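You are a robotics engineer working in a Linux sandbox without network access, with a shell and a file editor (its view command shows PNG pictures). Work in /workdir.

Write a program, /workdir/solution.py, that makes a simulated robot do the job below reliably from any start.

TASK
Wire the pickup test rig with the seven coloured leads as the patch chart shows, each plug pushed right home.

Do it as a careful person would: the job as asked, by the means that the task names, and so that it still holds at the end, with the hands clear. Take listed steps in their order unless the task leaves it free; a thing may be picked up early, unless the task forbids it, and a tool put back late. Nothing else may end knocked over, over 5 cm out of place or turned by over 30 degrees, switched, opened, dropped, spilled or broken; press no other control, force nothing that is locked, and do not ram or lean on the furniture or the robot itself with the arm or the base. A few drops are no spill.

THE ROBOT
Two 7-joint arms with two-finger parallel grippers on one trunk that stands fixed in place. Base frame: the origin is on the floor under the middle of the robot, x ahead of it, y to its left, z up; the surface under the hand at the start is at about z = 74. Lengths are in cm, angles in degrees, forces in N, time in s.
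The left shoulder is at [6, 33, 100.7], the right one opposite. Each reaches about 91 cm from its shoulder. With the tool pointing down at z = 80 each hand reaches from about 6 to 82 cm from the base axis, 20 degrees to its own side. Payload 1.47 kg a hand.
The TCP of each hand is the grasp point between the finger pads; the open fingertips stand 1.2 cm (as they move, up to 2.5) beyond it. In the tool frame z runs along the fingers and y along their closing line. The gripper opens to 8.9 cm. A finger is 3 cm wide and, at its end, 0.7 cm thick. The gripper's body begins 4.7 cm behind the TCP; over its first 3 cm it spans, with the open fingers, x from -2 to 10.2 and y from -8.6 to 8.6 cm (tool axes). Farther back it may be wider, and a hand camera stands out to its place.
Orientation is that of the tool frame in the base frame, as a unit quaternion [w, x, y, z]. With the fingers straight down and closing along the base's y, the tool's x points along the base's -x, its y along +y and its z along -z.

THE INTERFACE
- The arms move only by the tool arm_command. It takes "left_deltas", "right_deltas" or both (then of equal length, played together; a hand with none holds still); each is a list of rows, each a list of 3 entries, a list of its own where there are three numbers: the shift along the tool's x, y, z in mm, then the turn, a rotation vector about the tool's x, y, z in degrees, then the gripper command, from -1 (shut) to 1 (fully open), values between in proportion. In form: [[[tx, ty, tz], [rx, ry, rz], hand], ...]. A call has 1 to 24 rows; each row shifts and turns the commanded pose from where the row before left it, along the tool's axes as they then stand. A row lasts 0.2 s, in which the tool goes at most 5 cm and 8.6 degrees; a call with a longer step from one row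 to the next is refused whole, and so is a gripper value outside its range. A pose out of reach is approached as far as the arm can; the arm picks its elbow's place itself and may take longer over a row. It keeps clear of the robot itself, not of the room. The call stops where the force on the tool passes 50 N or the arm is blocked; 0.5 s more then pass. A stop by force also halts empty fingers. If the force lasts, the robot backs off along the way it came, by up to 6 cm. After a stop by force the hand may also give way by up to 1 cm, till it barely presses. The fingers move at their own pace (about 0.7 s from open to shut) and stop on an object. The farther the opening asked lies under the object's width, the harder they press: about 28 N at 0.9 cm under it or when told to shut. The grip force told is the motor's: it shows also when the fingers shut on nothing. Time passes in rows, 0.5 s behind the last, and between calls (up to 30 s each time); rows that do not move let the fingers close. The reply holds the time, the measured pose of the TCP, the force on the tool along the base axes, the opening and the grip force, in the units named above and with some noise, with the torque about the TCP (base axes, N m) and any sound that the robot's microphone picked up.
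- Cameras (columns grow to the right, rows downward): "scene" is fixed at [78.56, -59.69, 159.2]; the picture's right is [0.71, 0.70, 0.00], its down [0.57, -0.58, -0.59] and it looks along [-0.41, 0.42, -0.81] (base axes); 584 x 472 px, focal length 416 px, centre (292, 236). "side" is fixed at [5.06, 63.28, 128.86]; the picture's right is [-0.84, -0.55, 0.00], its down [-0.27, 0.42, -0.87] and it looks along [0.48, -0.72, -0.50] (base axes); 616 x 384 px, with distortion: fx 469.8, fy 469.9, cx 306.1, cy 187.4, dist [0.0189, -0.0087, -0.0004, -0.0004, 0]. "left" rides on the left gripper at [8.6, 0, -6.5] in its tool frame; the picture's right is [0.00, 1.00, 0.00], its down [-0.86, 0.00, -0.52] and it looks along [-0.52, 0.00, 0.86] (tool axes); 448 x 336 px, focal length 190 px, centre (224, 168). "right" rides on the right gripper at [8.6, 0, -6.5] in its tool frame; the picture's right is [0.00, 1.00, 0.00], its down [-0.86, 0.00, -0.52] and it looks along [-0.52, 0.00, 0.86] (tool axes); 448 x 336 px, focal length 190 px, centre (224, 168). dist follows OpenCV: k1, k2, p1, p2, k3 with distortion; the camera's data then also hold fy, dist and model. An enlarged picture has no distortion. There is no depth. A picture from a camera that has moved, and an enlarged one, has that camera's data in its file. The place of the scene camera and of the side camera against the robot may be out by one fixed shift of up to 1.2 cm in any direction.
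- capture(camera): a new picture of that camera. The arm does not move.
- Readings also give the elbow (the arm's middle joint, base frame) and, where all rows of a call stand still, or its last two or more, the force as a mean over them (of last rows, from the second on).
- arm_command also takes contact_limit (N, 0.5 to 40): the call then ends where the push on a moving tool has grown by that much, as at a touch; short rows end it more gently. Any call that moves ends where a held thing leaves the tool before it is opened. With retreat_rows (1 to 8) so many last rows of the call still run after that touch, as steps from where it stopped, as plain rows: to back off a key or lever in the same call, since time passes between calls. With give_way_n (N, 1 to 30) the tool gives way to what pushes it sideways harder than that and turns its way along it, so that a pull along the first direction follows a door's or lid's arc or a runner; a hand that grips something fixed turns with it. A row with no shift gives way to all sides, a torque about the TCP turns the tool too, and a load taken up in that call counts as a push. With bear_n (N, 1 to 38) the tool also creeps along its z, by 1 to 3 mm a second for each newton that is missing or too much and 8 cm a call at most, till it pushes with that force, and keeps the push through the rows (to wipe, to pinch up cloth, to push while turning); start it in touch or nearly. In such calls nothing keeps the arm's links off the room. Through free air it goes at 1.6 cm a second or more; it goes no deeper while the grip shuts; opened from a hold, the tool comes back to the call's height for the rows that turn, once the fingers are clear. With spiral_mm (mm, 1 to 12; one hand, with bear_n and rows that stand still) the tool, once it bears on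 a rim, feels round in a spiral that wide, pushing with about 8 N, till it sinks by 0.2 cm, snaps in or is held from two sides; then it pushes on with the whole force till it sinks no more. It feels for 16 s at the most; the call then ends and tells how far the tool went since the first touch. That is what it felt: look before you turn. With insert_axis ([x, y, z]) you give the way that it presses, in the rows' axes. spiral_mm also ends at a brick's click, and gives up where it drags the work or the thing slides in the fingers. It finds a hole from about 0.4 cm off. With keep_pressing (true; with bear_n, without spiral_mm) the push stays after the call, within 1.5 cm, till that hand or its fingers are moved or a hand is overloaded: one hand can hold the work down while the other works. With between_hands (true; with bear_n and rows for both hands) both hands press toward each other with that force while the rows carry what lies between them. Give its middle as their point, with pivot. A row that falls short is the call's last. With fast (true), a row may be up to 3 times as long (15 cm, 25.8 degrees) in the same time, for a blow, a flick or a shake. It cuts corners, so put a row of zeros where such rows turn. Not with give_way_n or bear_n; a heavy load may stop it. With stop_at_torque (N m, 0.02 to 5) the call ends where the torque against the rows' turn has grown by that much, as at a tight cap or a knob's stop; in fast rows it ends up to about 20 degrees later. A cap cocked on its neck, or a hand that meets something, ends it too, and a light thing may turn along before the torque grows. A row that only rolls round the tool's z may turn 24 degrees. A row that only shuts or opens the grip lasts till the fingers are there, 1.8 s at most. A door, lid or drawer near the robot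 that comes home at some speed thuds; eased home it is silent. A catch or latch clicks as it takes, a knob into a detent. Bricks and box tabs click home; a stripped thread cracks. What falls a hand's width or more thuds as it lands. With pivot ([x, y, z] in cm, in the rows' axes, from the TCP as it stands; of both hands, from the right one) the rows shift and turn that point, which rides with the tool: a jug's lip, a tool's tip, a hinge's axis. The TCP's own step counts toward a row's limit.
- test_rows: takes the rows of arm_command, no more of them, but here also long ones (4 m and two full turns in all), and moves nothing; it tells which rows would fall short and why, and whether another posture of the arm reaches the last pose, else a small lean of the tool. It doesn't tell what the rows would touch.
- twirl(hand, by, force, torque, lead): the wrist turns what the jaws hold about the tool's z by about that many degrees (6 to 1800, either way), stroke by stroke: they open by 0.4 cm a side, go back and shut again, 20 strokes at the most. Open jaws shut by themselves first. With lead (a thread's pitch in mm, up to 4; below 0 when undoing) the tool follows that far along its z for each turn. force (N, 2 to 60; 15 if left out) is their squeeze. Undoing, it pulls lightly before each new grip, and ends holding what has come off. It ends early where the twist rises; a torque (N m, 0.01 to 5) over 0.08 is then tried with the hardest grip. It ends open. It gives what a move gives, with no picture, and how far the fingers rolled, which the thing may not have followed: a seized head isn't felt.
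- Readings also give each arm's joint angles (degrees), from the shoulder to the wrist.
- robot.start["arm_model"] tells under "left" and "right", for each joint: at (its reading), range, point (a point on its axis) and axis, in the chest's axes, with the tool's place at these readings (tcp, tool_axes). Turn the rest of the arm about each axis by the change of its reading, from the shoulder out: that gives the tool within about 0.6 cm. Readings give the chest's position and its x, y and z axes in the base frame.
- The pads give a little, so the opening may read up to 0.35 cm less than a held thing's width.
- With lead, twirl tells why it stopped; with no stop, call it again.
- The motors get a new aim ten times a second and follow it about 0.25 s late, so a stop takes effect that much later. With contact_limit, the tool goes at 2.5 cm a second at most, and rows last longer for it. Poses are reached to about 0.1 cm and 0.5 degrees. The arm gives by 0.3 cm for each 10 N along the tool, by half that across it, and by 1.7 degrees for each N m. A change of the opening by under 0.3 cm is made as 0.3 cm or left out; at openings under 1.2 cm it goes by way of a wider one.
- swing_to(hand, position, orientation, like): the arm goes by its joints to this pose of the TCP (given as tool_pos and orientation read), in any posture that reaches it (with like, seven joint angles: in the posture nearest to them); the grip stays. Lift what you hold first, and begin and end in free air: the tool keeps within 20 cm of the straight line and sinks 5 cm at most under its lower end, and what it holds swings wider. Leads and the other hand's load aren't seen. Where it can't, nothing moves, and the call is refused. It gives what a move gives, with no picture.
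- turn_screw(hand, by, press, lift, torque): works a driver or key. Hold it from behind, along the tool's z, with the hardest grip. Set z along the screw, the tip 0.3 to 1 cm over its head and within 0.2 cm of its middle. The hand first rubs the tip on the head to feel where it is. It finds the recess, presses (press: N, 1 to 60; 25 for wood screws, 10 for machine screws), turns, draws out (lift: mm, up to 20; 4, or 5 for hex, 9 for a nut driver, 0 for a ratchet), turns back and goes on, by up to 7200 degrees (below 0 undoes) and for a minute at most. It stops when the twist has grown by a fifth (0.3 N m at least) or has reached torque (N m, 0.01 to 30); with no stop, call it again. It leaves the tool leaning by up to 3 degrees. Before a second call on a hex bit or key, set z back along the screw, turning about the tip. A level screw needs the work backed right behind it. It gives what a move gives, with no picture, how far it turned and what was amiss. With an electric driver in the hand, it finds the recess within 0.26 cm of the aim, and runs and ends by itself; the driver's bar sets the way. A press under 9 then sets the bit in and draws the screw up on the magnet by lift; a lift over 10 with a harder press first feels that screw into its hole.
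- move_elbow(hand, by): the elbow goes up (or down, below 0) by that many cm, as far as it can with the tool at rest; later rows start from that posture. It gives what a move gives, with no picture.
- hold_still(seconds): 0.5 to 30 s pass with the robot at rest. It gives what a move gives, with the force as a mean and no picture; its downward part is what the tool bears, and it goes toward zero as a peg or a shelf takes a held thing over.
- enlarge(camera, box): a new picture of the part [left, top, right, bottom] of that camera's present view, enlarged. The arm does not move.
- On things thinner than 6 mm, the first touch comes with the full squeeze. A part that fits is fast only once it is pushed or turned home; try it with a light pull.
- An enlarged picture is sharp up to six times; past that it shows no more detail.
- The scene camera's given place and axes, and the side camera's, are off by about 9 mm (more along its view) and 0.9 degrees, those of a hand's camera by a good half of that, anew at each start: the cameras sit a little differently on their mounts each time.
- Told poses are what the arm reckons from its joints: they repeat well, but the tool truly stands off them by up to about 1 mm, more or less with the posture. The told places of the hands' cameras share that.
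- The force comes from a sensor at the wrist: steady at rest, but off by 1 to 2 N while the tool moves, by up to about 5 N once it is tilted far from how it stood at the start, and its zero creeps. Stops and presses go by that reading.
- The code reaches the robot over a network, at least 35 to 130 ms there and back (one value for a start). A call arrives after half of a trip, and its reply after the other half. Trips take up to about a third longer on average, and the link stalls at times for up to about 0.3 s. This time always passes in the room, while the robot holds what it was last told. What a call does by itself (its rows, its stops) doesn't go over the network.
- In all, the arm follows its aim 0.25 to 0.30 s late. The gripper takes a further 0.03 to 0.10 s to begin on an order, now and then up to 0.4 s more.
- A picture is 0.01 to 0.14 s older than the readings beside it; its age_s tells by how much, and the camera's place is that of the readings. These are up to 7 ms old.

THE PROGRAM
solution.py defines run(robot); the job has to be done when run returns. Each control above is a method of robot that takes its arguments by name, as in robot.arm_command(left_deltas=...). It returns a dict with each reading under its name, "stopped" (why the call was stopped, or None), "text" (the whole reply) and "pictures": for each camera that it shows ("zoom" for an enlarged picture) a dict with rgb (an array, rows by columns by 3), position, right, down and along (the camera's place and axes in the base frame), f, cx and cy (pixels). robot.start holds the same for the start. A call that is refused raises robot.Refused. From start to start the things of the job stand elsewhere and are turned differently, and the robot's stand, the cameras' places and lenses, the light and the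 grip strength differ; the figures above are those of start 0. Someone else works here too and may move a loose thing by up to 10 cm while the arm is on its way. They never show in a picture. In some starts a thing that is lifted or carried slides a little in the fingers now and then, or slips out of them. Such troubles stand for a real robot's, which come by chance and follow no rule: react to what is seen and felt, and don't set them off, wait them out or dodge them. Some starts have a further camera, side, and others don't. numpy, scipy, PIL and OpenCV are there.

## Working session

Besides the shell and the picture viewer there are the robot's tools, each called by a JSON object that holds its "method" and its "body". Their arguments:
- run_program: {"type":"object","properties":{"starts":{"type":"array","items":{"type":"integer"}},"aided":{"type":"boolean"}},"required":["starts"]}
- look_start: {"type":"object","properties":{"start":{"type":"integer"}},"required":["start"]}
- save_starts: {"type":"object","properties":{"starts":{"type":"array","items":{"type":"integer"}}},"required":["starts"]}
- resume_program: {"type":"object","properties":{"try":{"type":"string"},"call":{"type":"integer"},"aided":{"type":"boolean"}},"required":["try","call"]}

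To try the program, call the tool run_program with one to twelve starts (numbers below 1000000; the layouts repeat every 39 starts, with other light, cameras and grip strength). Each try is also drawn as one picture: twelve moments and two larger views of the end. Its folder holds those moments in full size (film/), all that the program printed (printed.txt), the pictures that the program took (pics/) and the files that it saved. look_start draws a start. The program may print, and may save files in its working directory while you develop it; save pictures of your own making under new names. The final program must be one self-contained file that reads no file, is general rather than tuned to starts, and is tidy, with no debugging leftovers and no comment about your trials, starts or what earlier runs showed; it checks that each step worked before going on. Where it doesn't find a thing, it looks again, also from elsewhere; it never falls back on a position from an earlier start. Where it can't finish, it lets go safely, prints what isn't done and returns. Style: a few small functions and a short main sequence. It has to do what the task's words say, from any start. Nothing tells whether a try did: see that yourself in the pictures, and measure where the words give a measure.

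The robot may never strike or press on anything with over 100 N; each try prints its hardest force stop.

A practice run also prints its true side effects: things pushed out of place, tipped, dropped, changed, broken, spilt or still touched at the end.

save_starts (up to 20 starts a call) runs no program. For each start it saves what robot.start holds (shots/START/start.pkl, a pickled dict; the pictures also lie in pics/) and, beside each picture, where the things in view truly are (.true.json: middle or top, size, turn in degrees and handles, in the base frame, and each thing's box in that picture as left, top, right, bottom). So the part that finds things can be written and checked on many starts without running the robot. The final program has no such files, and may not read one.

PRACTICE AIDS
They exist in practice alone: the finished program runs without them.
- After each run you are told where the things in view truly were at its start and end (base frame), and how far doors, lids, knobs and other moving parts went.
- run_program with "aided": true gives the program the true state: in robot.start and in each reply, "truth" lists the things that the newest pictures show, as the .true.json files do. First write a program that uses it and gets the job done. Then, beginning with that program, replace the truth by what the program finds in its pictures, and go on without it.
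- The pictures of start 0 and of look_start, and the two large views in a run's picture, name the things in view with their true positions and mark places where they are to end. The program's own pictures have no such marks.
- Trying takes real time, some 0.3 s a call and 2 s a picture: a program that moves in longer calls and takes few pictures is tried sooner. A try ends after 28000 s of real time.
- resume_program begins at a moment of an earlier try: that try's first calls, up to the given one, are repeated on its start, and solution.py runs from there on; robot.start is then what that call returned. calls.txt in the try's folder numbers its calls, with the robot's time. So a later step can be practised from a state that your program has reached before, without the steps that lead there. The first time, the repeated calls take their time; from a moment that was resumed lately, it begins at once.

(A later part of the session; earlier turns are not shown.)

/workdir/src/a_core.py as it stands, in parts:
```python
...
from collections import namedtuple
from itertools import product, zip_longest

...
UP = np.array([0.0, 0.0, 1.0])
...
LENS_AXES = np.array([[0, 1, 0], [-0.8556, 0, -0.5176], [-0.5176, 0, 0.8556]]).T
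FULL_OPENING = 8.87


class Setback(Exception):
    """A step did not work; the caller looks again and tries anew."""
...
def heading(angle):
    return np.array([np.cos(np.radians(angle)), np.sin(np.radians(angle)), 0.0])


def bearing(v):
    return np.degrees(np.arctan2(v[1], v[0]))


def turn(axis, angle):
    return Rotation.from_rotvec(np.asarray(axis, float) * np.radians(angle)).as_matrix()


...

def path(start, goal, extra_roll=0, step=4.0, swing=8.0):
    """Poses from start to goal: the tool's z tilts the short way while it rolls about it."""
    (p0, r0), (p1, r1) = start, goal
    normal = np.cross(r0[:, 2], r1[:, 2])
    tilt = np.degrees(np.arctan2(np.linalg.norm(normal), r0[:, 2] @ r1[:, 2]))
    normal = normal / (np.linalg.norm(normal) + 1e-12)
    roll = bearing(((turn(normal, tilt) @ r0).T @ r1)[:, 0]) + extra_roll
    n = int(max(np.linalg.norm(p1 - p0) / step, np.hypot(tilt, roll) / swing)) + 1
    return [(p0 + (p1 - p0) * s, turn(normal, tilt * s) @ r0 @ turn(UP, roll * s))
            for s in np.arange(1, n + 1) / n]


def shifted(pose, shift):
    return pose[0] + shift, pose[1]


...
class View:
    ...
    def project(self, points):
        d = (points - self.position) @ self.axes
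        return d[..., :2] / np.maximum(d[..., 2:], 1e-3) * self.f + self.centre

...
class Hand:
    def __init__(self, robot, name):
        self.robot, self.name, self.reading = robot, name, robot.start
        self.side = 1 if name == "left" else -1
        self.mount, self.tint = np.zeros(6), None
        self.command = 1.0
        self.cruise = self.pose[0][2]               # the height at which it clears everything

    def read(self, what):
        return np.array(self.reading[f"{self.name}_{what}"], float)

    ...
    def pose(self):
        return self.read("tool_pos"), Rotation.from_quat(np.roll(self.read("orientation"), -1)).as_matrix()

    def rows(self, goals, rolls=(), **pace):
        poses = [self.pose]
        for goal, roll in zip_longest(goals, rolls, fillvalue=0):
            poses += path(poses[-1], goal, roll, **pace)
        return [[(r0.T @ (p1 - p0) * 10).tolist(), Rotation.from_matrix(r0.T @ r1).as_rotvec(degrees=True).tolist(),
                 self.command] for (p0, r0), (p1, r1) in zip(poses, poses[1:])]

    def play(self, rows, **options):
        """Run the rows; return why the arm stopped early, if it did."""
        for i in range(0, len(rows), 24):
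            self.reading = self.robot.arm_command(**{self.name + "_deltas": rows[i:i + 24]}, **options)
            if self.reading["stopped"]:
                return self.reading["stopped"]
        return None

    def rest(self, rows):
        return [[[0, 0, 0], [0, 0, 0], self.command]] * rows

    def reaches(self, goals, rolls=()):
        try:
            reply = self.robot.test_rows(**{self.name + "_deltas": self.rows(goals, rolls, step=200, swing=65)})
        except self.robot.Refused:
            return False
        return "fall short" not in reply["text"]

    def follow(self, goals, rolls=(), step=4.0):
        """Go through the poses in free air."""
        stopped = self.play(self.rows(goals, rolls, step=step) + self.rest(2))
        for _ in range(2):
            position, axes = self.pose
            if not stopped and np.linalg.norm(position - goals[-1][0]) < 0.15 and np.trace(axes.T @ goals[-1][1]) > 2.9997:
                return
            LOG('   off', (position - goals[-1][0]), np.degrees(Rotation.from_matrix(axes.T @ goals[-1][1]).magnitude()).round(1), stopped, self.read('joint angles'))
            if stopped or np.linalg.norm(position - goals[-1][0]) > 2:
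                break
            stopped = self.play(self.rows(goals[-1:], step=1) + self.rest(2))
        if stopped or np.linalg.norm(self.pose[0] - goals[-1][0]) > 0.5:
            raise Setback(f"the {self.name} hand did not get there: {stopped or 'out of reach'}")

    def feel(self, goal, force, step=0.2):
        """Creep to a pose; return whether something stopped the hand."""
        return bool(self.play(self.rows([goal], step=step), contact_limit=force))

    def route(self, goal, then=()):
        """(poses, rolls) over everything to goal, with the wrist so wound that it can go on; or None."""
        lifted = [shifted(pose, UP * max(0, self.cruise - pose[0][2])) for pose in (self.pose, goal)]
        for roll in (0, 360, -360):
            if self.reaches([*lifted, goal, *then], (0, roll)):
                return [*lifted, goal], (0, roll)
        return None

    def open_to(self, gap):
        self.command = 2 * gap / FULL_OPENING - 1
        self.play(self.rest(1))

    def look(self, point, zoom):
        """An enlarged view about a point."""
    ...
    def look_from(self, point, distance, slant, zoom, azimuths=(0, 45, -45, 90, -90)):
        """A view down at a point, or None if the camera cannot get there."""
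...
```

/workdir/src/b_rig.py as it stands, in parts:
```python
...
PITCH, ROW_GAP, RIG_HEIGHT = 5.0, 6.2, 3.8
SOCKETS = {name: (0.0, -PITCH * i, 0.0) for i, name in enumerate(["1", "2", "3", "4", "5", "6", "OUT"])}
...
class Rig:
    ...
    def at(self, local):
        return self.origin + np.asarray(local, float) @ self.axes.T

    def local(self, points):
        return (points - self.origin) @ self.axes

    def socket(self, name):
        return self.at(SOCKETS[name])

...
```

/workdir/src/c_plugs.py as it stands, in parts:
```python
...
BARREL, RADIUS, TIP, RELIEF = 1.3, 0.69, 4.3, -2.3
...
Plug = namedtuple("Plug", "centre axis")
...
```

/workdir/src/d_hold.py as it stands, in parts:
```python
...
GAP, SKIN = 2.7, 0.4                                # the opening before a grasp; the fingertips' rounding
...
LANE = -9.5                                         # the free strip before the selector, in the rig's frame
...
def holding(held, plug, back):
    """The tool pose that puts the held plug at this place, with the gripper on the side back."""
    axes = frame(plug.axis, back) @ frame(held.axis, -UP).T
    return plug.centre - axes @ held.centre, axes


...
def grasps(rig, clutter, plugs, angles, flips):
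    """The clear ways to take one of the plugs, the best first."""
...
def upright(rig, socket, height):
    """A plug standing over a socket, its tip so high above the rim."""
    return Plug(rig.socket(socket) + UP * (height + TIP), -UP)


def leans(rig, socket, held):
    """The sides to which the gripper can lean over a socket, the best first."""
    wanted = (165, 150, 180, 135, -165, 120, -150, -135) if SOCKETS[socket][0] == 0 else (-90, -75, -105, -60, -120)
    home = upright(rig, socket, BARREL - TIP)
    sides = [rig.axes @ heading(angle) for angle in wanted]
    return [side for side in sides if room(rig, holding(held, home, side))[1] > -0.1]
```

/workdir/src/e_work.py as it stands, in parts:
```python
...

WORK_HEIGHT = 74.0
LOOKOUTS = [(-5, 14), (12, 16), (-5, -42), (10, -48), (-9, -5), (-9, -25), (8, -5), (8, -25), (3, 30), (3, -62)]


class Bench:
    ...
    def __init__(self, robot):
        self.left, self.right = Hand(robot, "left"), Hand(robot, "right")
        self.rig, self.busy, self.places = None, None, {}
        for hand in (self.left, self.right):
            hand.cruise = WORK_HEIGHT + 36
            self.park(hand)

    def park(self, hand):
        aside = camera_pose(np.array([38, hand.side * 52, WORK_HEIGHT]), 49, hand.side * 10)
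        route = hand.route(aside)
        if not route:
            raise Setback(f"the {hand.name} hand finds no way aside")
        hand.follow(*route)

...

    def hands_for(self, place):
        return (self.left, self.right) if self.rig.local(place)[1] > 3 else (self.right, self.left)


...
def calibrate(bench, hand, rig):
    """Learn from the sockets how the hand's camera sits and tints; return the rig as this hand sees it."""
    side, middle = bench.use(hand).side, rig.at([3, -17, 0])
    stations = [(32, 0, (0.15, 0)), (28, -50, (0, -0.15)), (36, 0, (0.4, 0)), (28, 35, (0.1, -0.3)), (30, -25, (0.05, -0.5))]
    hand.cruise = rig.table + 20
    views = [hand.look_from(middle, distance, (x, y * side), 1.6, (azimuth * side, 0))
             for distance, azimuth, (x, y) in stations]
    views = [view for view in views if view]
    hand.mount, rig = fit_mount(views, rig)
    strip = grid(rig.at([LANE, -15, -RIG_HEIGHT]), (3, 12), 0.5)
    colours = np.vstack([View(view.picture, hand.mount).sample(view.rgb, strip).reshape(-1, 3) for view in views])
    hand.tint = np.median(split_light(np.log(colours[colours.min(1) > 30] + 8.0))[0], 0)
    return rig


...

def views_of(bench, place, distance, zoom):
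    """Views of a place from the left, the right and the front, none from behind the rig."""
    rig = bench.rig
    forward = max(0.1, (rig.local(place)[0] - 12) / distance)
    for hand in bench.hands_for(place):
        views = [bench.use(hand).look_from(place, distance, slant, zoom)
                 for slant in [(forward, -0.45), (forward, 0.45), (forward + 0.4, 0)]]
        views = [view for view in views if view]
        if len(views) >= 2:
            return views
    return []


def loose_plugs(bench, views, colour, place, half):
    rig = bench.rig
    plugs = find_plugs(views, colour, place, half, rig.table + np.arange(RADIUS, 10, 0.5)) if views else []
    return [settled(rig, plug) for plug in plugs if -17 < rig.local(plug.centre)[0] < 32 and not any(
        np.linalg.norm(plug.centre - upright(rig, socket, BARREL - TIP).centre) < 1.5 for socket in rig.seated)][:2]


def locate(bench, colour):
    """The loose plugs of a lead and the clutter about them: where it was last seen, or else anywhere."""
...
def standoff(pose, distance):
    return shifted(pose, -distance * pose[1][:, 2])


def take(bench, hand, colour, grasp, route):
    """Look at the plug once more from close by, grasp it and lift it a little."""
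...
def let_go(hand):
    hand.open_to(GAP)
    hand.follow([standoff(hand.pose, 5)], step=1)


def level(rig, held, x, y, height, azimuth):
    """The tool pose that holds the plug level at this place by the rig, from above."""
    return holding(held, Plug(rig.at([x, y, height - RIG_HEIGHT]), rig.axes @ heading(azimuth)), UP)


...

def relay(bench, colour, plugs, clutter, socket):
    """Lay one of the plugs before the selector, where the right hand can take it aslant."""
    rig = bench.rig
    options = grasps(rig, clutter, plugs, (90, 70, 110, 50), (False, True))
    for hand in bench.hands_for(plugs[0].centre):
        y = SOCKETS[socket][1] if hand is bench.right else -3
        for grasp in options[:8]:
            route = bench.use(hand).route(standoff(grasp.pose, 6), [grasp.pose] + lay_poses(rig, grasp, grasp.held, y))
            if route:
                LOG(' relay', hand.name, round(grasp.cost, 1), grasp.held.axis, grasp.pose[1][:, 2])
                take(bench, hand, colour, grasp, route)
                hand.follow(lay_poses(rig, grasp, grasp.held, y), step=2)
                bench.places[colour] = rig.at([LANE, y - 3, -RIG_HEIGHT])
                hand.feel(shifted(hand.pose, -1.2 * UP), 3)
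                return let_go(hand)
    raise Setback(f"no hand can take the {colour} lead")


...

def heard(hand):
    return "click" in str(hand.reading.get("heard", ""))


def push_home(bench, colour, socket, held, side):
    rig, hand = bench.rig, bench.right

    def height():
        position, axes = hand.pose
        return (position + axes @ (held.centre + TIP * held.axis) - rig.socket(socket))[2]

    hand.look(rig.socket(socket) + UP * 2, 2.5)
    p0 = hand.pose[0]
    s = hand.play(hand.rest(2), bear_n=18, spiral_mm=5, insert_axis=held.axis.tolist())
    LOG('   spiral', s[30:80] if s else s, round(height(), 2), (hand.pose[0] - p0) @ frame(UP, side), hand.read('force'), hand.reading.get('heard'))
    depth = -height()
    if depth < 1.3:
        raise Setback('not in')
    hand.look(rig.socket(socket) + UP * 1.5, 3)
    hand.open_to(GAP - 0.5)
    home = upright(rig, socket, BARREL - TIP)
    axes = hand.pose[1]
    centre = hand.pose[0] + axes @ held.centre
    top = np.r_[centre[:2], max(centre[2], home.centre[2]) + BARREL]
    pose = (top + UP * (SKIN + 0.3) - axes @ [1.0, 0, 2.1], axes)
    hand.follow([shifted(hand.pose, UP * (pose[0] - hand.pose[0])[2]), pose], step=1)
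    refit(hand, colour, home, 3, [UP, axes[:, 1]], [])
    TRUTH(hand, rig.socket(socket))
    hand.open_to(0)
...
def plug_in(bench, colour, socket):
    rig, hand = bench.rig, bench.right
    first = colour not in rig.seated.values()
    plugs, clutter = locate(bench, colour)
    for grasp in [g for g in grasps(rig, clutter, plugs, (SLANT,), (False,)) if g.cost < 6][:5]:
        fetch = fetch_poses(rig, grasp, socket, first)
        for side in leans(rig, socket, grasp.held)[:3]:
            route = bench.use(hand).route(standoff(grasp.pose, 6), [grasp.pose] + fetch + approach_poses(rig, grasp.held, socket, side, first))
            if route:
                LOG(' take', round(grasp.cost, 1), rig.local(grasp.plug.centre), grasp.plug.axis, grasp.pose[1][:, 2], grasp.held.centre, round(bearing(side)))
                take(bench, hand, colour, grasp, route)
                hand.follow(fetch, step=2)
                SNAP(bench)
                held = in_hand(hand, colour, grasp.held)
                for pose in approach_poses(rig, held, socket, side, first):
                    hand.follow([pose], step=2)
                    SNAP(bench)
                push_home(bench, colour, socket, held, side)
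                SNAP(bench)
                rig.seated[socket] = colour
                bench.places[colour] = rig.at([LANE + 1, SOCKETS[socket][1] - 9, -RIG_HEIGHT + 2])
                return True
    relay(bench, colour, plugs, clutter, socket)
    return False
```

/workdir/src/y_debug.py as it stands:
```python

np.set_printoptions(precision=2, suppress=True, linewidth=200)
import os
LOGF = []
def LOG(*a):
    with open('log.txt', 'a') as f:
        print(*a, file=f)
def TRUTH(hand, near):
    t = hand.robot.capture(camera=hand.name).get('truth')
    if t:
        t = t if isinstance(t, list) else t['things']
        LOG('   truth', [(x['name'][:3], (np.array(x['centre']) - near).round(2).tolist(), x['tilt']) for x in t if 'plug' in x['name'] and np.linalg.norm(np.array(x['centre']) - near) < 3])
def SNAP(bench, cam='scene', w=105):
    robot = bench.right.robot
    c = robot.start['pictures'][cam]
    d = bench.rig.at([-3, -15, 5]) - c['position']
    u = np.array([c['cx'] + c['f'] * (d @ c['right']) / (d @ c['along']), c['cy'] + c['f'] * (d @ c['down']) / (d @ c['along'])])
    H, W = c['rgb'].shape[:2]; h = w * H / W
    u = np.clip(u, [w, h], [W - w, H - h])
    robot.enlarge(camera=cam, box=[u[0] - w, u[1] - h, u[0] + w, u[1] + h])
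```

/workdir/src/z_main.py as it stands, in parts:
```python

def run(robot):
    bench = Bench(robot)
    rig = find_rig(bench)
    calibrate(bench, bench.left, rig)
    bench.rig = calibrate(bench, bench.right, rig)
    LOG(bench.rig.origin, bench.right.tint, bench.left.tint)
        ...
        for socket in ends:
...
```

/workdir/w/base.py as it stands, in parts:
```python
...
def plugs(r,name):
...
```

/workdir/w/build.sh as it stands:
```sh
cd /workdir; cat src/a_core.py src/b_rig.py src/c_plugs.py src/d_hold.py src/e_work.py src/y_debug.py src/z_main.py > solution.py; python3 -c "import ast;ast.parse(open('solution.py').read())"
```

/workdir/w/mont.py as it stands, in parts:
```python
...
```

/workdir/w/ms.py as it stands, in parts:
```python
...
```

```bash
cd /workdir && python3 - <<'E'
s=open('src/a_core.py').read()
a=s.index('def path(');b=s.index('def shifted')
s=s[:a]+'''def waypoints(start, goal, extra_roll):
    """A few poses from start to goal: the tool's z tilts the short way while it rolls about it."""
    (p0, r0), (p1, r1) = start, goal
    normal = np.cross(r0[:, 2], r1[:, 2])
    tilt = np.degrees(np.arctan2(np.linalg.norm(normal), r0[:, 2] @ r1[:, 2]))
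    normal = normal / (np.linalg.norm(normal) + 1e-12)
    roll = bearing(((turn(normal, tilt) @ r0).T @ r1)[:, 0]) + extra_roll
    n = int(np.hypot(tilt, roll) / 65) + 1
    return [(p0 + (p1 - p0) * s, turn(normal, tilt * s) @ r0 @ turn(UP, roll * s)) for s in np.arange(1, n + 1) / n]


'''+s[b:]
a=s.index('    def rows(self');b=s.index('    def play(')
s=s[:a]+'''    def rows(self, goals, roll=0, step=None):
        """Rows through the goals, cut to this step if given; roll is added on the way to the second goal."""
        poses, rows = [self.pose], []
        for i, goal in enumerate(goals):
            poses += waypoints(poses[-1], goal, roll * (i == 1))
        for (p0, r0), (p1, r1) in zip(poses, poses[1:]):
            spin = Rotation.from_matrix(r0.T @ r1).as_rotvec(degrees=True)
            n = int(max(np.linalg.norm(p1 - p0) / step, np.linalg.norm(spin) / min(8, 3 * step))) + 1 if step else 1
            rows += [[((p1 - p0) @ r0 @ turn(spin, k / n) * 10 / n).tolist(), (spin / n).tolist(), self.command]
                     for k in range(n)]
        return rows

'''+s[b:]
s=s.replace('def reaches(self, goals, rolls=()):','def reaches(self, goals, roll=0):').replace('self.rows(goals, rolls, step=200, swing=65)','self.rows(goals, roll)')
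s=s.replace('def follow(self, goals, rolls=(), step=4.0):','def follow(self, goals, roll=0, step=4.0):').replace('self.rows(goals, rolls, step=step)','self.rows(goals, roll, step)')
s=s.replace('(poses, rolls) over','(poses, roll) over').replace('(0, roll)','roll')
s=s.replace('from itertools import product, zip_longest','from itertools import product')
s=s.replace('''    def open_to(self''','''    def park(self):
        """Rise, and go to the side in an easy posture."""
        self.play(self.rows([shifted(self.pose, UP * max(0, PARKED[2] - 3 - self.pose[0][2]))], step=4))
        self.reading = self.robot.swing_to(hand=self.name, position=[PARKED[0], PARKED[1] * self.side, PARKED[2]],
                                           orientation=[0, 1, 0, 0], like=[30 * self.side, -15, 0, 105, 0, 75, 30 * self.side])

    def open_to(self''')
s=s.replace('FULL_OPENING = 8.87\n','FULL_OPENING = 8.87\nPARKED = (38, 51, 111)\n')
s=s.replace("            LOG('   off'","            if stopped or np.linalg.norm(position - goals[-1][0]) > 1.3: LOG('   off'")
open('src/a_core.py','w').write(s)

s=open('src/e_work.py').read()
a=s.index('        for hand in (self.left, self.right):');b=s.index('    def hands_for')
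s=s[:a]+'''        self.left.park()
        self.right.park()

    def use(self, hand):
        """Give this hand the bench, from its parking place and with the other out of its way."""
        (self.busy or hand).park()
        self.busy = hand
        return hand

'''+s[b:]
a=s.index('def views_of');b=s.index('def loose_plugs')
s=s[:a]+'''def views_of(bench, place, distance, zoom):
    """Views of a place from three sides, none from behind the rig."""
    ahead = max(0.1, (bench.rig.local(place)[0] - 12) / distance)
    slants = [(ahead, -0.45), (ahead, 0.45), (ahead + 0.4, 0), (3 * ahead - 0.6, 0)]
    for hand in bench.hands_for(place):
        bench.use(hand)
        views = list(islice(filter(None, (hand.look_from(place, distance, slant, zoom) for slant in slants)), 3))
        if len(views) >= 2:
            return views
    return []


'''+s[b:]
a=s.index('def level(');b=s.index('def heard')
s=s[:a]+'''def carrying(rig, held, x, y, height, azimuth, dip=0):
    """The tool pose that holds the plug from above at this place by the rig, its tip dipped so far."""
    ahead = rig.axes @ heading(azimuth)
    axis = ahead * np.cos(np.radians(dip)) - UP * np.sin(np.radians(dip))
    return holding(held, Plug(rig.at([x, y, height - RIG_HEIGHT]), axis), UP)


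def lay_poses(rig, grasp, socket):
    """From the grasp to just over the strip before the selector, the tip to the left."""
    held = grasp.held
    if socket in rig.seated:
        y = SOCKETS[socket][1]
        return [shifted(grasp.pose, 6 * UP), carrying(rig, held, LANE - 2, y + 9, 9, 100),
                carrying(rig, held, LANE, y + 11, RADIUS + 1, 90)]
    y = np.clip(rig.local(grasp.plug.centre)[1] + 10, -20, 5)
    return [shifted(grasp.pose, HANG * UP), carrying(rig, held, LANE + 1, y - 16, HANG, 90),
            carrying(rig, held, LANE, y - 6, 8, 90), carrying(rig, held, LANE, y, RADIUS + 1, 90)]


def relay(bench, colour, plugs, clutter, socket):
    """Lay one of the plugs before the selector, where the right hand can take it aslant."""
    rig = bench.rig
    options = grasps(rig, clutter, plugs, (90, 70, 110, 50), (False, True))
    for hand in bench.hands_for(plugs[0].centre):
        bench.use(hand)
        for grasp in options[:8]:
            way = lay_poses(rig, grasp, socket)
            route = hand.route(standoff(grasp.pose, 6), [grasp.pose] + way)
            if route:
                LOG(' relay', hand.name, round(grasp.cost, 1), grasp.held.axis, grasp.pose[1][:, 2])
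                take(bench, hand, colour, grasp, route)
                hand.follow(way, step=2)
                bench.places[colour] = hand.pose[0]
                hand.feel(shifted(hand.pose, -1.2 * UP), 3)
                let_go(hand)
                SNAP(bench)
                return
    raise Setback(f"no hand can take the {colour} lead")


# ---------------------------------------------------------------- plugging

def fetch_poses(rig, grasp, socket, first):
    """From the grasp to the strip before the socket; a lead's first plug trails the other along it from the left."""
    held, y, now = grasp.held, SOCKETS[socket][1], rig.local(grasp.plug.centre)[1]
    if not first:
        return [shifted(grasp.pose, 4 * UP), carrying(rig, held, LANE, now, 11, 90, 35)]
    entry = max(y + 22, min(now, 14))
    return [shifted(grasp.pose, HANG * UP), carrying(rig, held, LANE + 1, entry, HANG, 80),
            carrying(rig, held, LANE - 3, entry - 16, 11, 130, 50), carrying(rig, held, LANE - 3, y - 6, 9, 130, 50)]


def approach_poses(rig, held, socket, side, first):
    """From the strip to just over the socket; the way to the far row leads over the cords."""
    x, y, _ = SOCKETS[socket]
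    if first:
        over = [carrying(rig, held, -5, y, 11, bearing(side), 70), holding(held, upright(rig, socket, 2.5), side)]
    else:
        over = [carrying(rig, held, -4, y + 5, 19, 30, 40), carrying(rig, held, x, y, 19, -50, 45),
                holding(held, upright(rig, socket, 5), side)]
    return over + [holding(held, upright(rig, socket, 0.5), side)]


'''+s[b:]
s=s.replace('''    p0 = hand.pose[0]
    hand.play(hand.rest(3)); LOG('   rest', hand.pose[0] - p0, hand.read('force'))
    hand.open_to(GAP - 0.5); LOG('   open', hand.pose[0] - p0, hand.read('force'))
''','''    hand.open_to(GAP - 0.5)
''')
s=s.replace('''    plugs, clutter = locate(bench, colour)
    for grasp''','''    plugs, clutter = locate(bench, colour)
    bench.use(hand)
    for grasp''').replace('route = bench.use(hand).route(standoff(grasp.pose, 6), [grasp.pose] + fetch','route = hand.route(standoff(grasp.pose, 6), [grasp.pose] + fetch')
s=s.replace("SOCKETS[socket][1] - 9, -RIG_HEIGHT + 2]","SOCKETS[socket][1] + 10, -RIG_HEIGHT + 1]")
s=s.replace("    relay(bench, colour, plugs, clutter, socket)\n    return False","    relay(bench, colour, plugs, clutter, next((s for s in rig.seated if rig.seated[s] == colour), socket))\n    return False")
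s=s.replace('WORK_HEIGHT = 74.0\n','WORK_HEIGHT = 74.0\nHANG = 24                                           # a plug lifted so high has the other just clear of the table\n')
s=s.replace('''    hand.look(rig.socket(socket) + UP * 2, 2.5)
''','''    v = hand.look(rig.socket(socket) + UP * 2, 2.5)
    LOG('   hover', v.project(rig.socket(socket)).round(), v.project(hand.pose[0] + hand.pose[1] @ (held.centre + TIP * held.axis)).round(), hand.read('joint angles').round())
''')
s=s.replace('''    hand.cruise = rig.table + 20
''','')
open('src/e_work.py','w').write(s)
s=open('src/a_core.py').read()
s=s.replace('from itertools import product','from itertools import islice, product').replace("        self.cruise = self.pose[0][2]               # the height at which it clears everything\n","").replace('self.cruise','CRUISE')
s=s.replace('PARKED = (38, 51, 111)\n','PARKED = (38, 51, 111)\nCRUISE = 94                                         # the fingertips clear the cords from here up\n')
open('src/a_core.py','w').write(s)
s=open('src/d_hold.py').read()
s=s.replace('(165, 150, 180, 135, -165, 120, -150, -135)','(150, 165, 135, 180, 120, -165)')
open('src/d_hold.py','w').write(s)
E
sh w/build.sh
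```

```text
(no output)
```

{"method": "run_program", "body": {"starts": [0], "aided": true}}

```text
start 0: the program ran to its end; ended at 152 s after 93 calls; force stops 0; side effects: tr red lead a is still touched; picture: runs/015_start0/film.png
truly, at the start (base frame, cm): green patch lead middle [30.7, 19.5, 74.4]; green plug middle [39.1, 24.6, 74.7], turned -70.0 degrees; green plug middle [40.3, 21.8, 74.7], turned -67.0 degrees; red patch lead middle [32.6, 14.9, 74.3]; red plug middle [42.6, 15.8, 74.7], turned -93.0 degrees; red plug middle [41.8, 11.8, 74.7], turned -96.0 degrees; white patch lead middle [60.1, 26.1, 74.3]; white plug middle [50.8, 29.5, 74.7], turned 82.0 degrees; white plug middle [50.2, 25.4, 74.7], turned 82.0 degrees; purple patch lead middle [65.8, 11.5, 74.3]; purple plug middle [57.4, 16.9, 74.7], turned 69.0 degrees; purple plug middle [55.9, 12.9, 74.7], turned 69.0 degrees; blue patch lead middle [26.7, -38.1, 74.3]; blue plug middle [33.6, -31.0, 74.7], turned -56.0 degrees; blue plug middle [35.9, -34.5, 74.7], turned -56.0 degrees; orange patch lead middle [38.1, -50.1, 74.3]
truly, at the end (base frame, cm): green patch lead middle [30.8, 19.4, 74.3]; green plug middle [39.3, 24.3, 74.7], turned -72.0 degrees; green plug middle [40.5, 21.4, 74.7], turned -67.0 degrees; red patch lead middle [41.8, -10.4, 81.4]; red plug middle [43.2, -6.6, 81.1], turned 68.0 degrees; red plug middle [36.6, -2.0, 74.9], turned -153.0 degrees; white patch lead middle [60.1, 26.1, 74.3]; white plug middle [50.8, 29.5, 74.7], turned 82.0 degrees; white plug middle [50.2, 25.4, 74.7], turned 82.0 degrees; purple patch lead middle [65.8, 11.5, 74.3]; purple plug middle [57.4, 16.9, 74.7], turned 69.0 degrees; purple plug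 middle [55.9, 12.9, 74.7], turned 69.0 degrees; blue patch lead middle [26.7, -38.1, 74.3]; blue plug middle [33.6, -31.0, 74.7], turned -56.0 degrees; blue plug middle [35.9, -34.5, 74.7], turned -56.0 degrees; orange patch lead middle [38.1, -50.1, 74.3]
```

```bash
cd /workdir && grep -v -e found -e truth $(ls -d runs/* | tail -1)/log.txt | cut -c1-170 | sed 's/it sank and bears again, or is held from two side/sank/'; python3 w/ms.py - 6 300 :
```

```text
[42.9   3.53 77.88] [ 0.18  0.03 -0.21] [ 0.16  0.05 -0.21]
red 3 60.4
 take 0.7 [-1.25 12.24 -3.11] [ 1.   -0.04 -0.  ] [ 0.82 -0.04 -0.57] [-0.52  0.    2.65] 150
   refit 0.04 [ 0.    0.03 -0.16] [ 0.  0. -0.]
   refit 0.08 [ 0.04  0.02 -0.08] [ 0.06  0.   -0.  ]
   hover [226. 112.] [224. 127.] [ 161.  -25. -104.  134.  -75.   67.  -45.]
   spiral None -0.45 [ 0.31 -0.24 -0.93] [-0.1  0.3  5.5] None
SETBACK not in [ 164.9  -28.5 -106.5  132.9  -75.8   70.6  -41.9]
/workdir/runs/015_start0 5
```

```bash
cd /workdir && ls && ls src w runs && wc -l src/* && cat src/a_core.py
```

```text
pics
runs
shots
solution.py
src
start0
w
runs:
003_start0
004_start0
005_start0
006_start0
007_start0
008_start0
008_start24
009_start1
009_start10
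009_start11
009_start12
009_start14
009_start26
009_start27
009_start3
009_start4
009_start5
010_start0
011_start0
012_start0
013_start0
014_start0
015_start0

src:
a_core.py
b_rig.py
c_plugs.py
d_hold.py
e_work.py
y_debug.py
z_collect.py
z_main.py
z_t1.py
z_t2.py

w:
base.py
build.sh
cal0.py
cal1.py
col.py
col2.py
geo.py
kin.py
m.png
m1.png
m2.png
mont.py
mr.py
ms.py
rigs.pkl
rigs.py
rng.py
t2.py
t3.py
t4.py
t5.py
t6.py
t_find.py
  210 src/a_core.py
   99 src/b_rig.py
  128 src/c_plugs.py
  101 src/d_hold.py
  283 src/e_work.py
   20 src/y_debug.py
   30 src/z_collect.py
   18 src/z_main.py
   22 src/z_t1.py
   18 src/z_t2.py
  929 total
"""Wire the pickup test rig as its patch chart shows.

Lengths are in cm and angles in degrees, in the robot's base frame unless said otherwise.
"""
from collections import namedtuple
from itertools import islice, product

import cv2
import numpy as np
from scipy import ndimage
from scipy.optimize import least_squares
from scipy.spatial.transform import Rotation

UP = np.array([0.0, 0.0, 1.0])
LENS = np.array([8.6, 0.0, -6.5])                   # a hand camera in its tool frame
LENS_AXES = np.array([[0, 1, 0], [-0.8556, 0, -0.5176], [-0.5176, 0, 0.8556]]).T
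FULL_OPENING = 8.87
PARKED = (38, 51, 111)
CRUISE = 94                                         # the fingertips clear the cords from here up


class Setback(Exception):
    """A step did not work; the caller looks again and tries anew."""


# ---------------------------------------------------------------- geometry

def unit(v):
    v = np.asarray(v, float)
    return v / np.linalg.norm(v, axis=-1, keepdims=True)


def heading(angle):
    return np.array([np.cos(np.radians(angle)), np.sin(np.radians(angle)), 0.0])


def bearing(v):
    return np.degrees(np.arctan2(v[1], v[0]))


def turn(axis, angle):
    return Rotation.from_rotvec(np.asarray(axis, float) * np.radians(angle)).as_matrix()


def frame(z, x):
    """The axes with this z whose x lies nearest to the given x."""
    z = unit(z)
    x = unit(x - z * np.dot(x, z))
    return np.stack([x, np.cross(z, x), z], 1)


def waypoints(start, goal, extra_roll):
    """A few poses from start to goal: the tool's z tilts the short way while it rolls about it."""
    (p0, r0), (p1, r1) = start, goal
    normal = np.cross(r0[:, 2], r1[:, 2])
    tilt = np.degrees(np.arctan2(np.linalg.norm(normal), r0[:, 2] @ r1[:, 2]))
    normal = normal / (np.linalg.norm(normal) + 1e-12)
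    roll = bearing(((turn(normal, tilt) @ r0).T @ r1)[:, 0]) + extra_roll
    n = int(np.hypot(tilt, roll) / 65) + 1
    return [(p0 + (p1 - p0) * s, turn(normal, tilt * s) @ r0 @ turn(UP, roll * s)) for s in np.arange(1, n + 1) / n]


def shifted(pose, shift):
    return pose[0] + shift, pose[1]


# ---------------------------------------------------------------- pictures

class View:
    """A picture with its camera, corrected for how that camera sits on its mount."""

    def __init__(self, picture, mount, tint=None):
        self.picture, self.rgb, self.f, self.tint = picture, picture["rgb"], picture["f"], tint
        axes = np.stack([picture["right"], picture["down"], picture["along"]], 1)
        self.position = picture["position"] + axes @ mount[:3]
        self.axes = axes @ turn(mount[3:], 1)
        self.centre = np.array([picture["cx"], picture["cy"]]) - 0.5

    def project(self, points):
        d = (points - self.position) @ self.axes
        return d[..., :2] / np.maximum(d[..., 2:], 1e-3) * self.f + self.centre

    def rays(self, pixels):
        d = (pixels - self.centre) / self.f
        return unit(np.concatenate([d, np.ones_like(d[..., :1])], -1) @ self.axes.T)

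    def sample(self, image, points):
        """The image's values at a two-dimensional array of points; 0 outside the picture."""
        return cv2.remap(image, self.project(points).astype(np.float32), None, cv2.INTER_LINEAR)


def grid(centre, half, cell):
    """A level lattice of points about centre."""
    xs, ys = (np.arange(-n, n + 1) * cell for n in np.round(np.broadcast_to(half, 2) / cell))
    return centre + np.stack(np.broadcast_arrays(xs[:, None], ys[None, :], 0.0), -1)


def peaks(score, spacing, least):
    top = (score == ndimage.maximum_filter(score, spacing)) & (score > least)
    return sorted(map(tuple, np.argwhere(top)), key=lambda at: -score[at])


# ---------------------------------------------------------------- hands

class Hand:
    def __init__(self, robot, name):
        self.robot, self.name, self.reading = robot, name, robot.start
        self.side = 1 if name == "left" else -1
        self.mount, self.tint = np.zeros(6), None
        self.command = 1.0

    def read(self, what):
        return np.array(self.reading[f"{self.name}_{what}"], float)

    @property
    def pose(self):
        return self.read("tool_pos"), Rotation.from_quat(np.roll(self.read("orientation"), -1)).as_matrix()

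    def rows(self, goals, roll=0, step=None):
        """Rows through the goals, cut to this step if given; roll is added on the way to the second goal."""
        poses, rows = [self.pose], []
        for i, goal in enumerate(goals):
            poses += waypoints(poses[-1], goal, roll * (i == 1))
        for (p0, r0), (p1, r1) in zip(poses, poses[1:]):
            spin = Rotation.from_matrix(r0.T @ r1).as_rotvec(degrees=True)
            n = int(max(np.linalg.norm(p1 - p0) / step, np.linalg.norm(spin) / min(8, 3 * step))) + 1 if step else 1
            rows += [[((p1 - p0) @ r0 @ turn(spin, k / n) * 10 / n).tolist(), (spin / n).tolist(), self.command]
                     for k in range(n)]
        return rows

    def play(self, rows, **options):
        """Run the rows; return why the arm stopped early, if it did."""
        for i in range(0, len(rows), 24):
            self.reading = self.robot.arm_command(**{self.name + "_deltas": rows[i:i + 24]}, **options)
            if self.reading["stopped"]:
                return self.reading["stopped"]
        return None

    def rest(self, rows):
        return [[[0, 0, 0], [0, 0, 0], self.command]] * rows

    def reaches(self, goals, roll=0):
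        try:
            reply = self.robot.test_rows(**{self.name + "_deltas": self.rows(goals, roll)})
        except self.robot.Refused:
            return False
        return "fall short" not in reply["text"]

    def follow(self, goals, roll=0, step=4.0):
        """Go through the poses in free air."""
        stopped = self.play(self.rows(goals, roll, step) + self.rest(2))
        for _ in range(2):
            position, axes = self.pose
            if not stopped and np.linalg.norm(position - goals[-1][0]) < 0.15 and np.trace(axes.T @ goals[-1][1]) > 2.9997:
                return
            if stopped or np.linalg.norm(position - goals[-1][0]) > 1.3: LOG('   off', (position - goals[-1][0]), np.degrees(Rotation.from_matrix(axes.T @ goals[-1][1]).magnitude()).round(1), stopped, self.read('joint angles'))
            if stopped or np.linalg.norm(position - goals[-1][0]) > 2:
                break
            stopped = self.play(self.rows(goals[-1:], step=1) + self.rest(2))
        if stopped or np.linalg.norm(self.pose[0] - goals[-1][0]) > 0.5:
            raise Setback(f"the {self.name} hand did not get there: {stopped or 'out of reach'}")

    def feel(self, goal, force, step=0.2):
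        """Creep to a pose; return whether something stopped the hand."""
        return bool(self.play(self.rows([goal], step=step), contact_limit=force))

    def route(self, goal, then=()):
        """(poses, roll) over everything to goal, with the wrist so wound that it can go on; or None."""
        lifted = [shifted(pose, UP * max(0, CRUISE - pose[0][2])) for pose in (self.pose, goal)]
        for roll in (0, 360, -360):
            if self.reaches([*lifted, goal, *then], roll):
                return [*lifted, goal], roll
        return None

    def park(self):
        """Rise, and go to the side in an easy posture."""
        self.play(self.rows([shifted(self.pose, UP * max(0, PARKED[2] - 3 - self.pose[0][2]))], step=4))
        self.reading = self.robot.swing_to(hand=self.name, position=[PARKED[0], PARKED[1] * self.side, PARKED[2]],
                                           orientation=[0, 1, 0, 0], like=[30 * self.side, -15, 0, 105, 0, 75, 30 * self.side])

    def open_to(self, gap):
        self.command = 2 * gap / FULL_OPENING - 1
        self.play(self.rest(1))

    def look(self, point, zoom):
        """An enlarged view about a point."""
        p, r = self.pose
        d = (point - p - r @ LENS) @ r @ LENS_AXES
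        middle = np.array([224.0, 168.0])
        half = middle / zoom
        at = np.clip(middle + 190 * d[:2] / d[2], half, 2 * middle - half)
        reply = self.robot.enlarge(camera=self.name, box=np.r_[at - half, at + half].tolist())
        return View(reply["pictures"]["zoom"], self.mount, self.tint)

    def look_from(self, point, distance, slant, zoom, azimuths=(0, 45, -45, 90, -90)):
        """A view down at a point, or None if the camera cannot get there."""
        for azimuth in azimuths:
            route = self.route(camera_pose(point, distance, azimuth, slant))
            if route:
                self.follow(*route)
                return self.look(point, zoom)
        return None


def camera_pose(target, distance, azimuth=0, slant=(0, 0)):
    """The tool pose whose camera looks down at target; the picture's top is toward azimuth."""
    along = unit([slant[0], slant[1], -1])
    down = frame(along, -heading(azimuth))[:, 0]
    axes = np.stack([np.cross(down, along), down, along], 1) @ LENS_AXES.T
    return target - along * distance - axes @ LENS, Rotation.from_matrix(axes).as_matrix()
```

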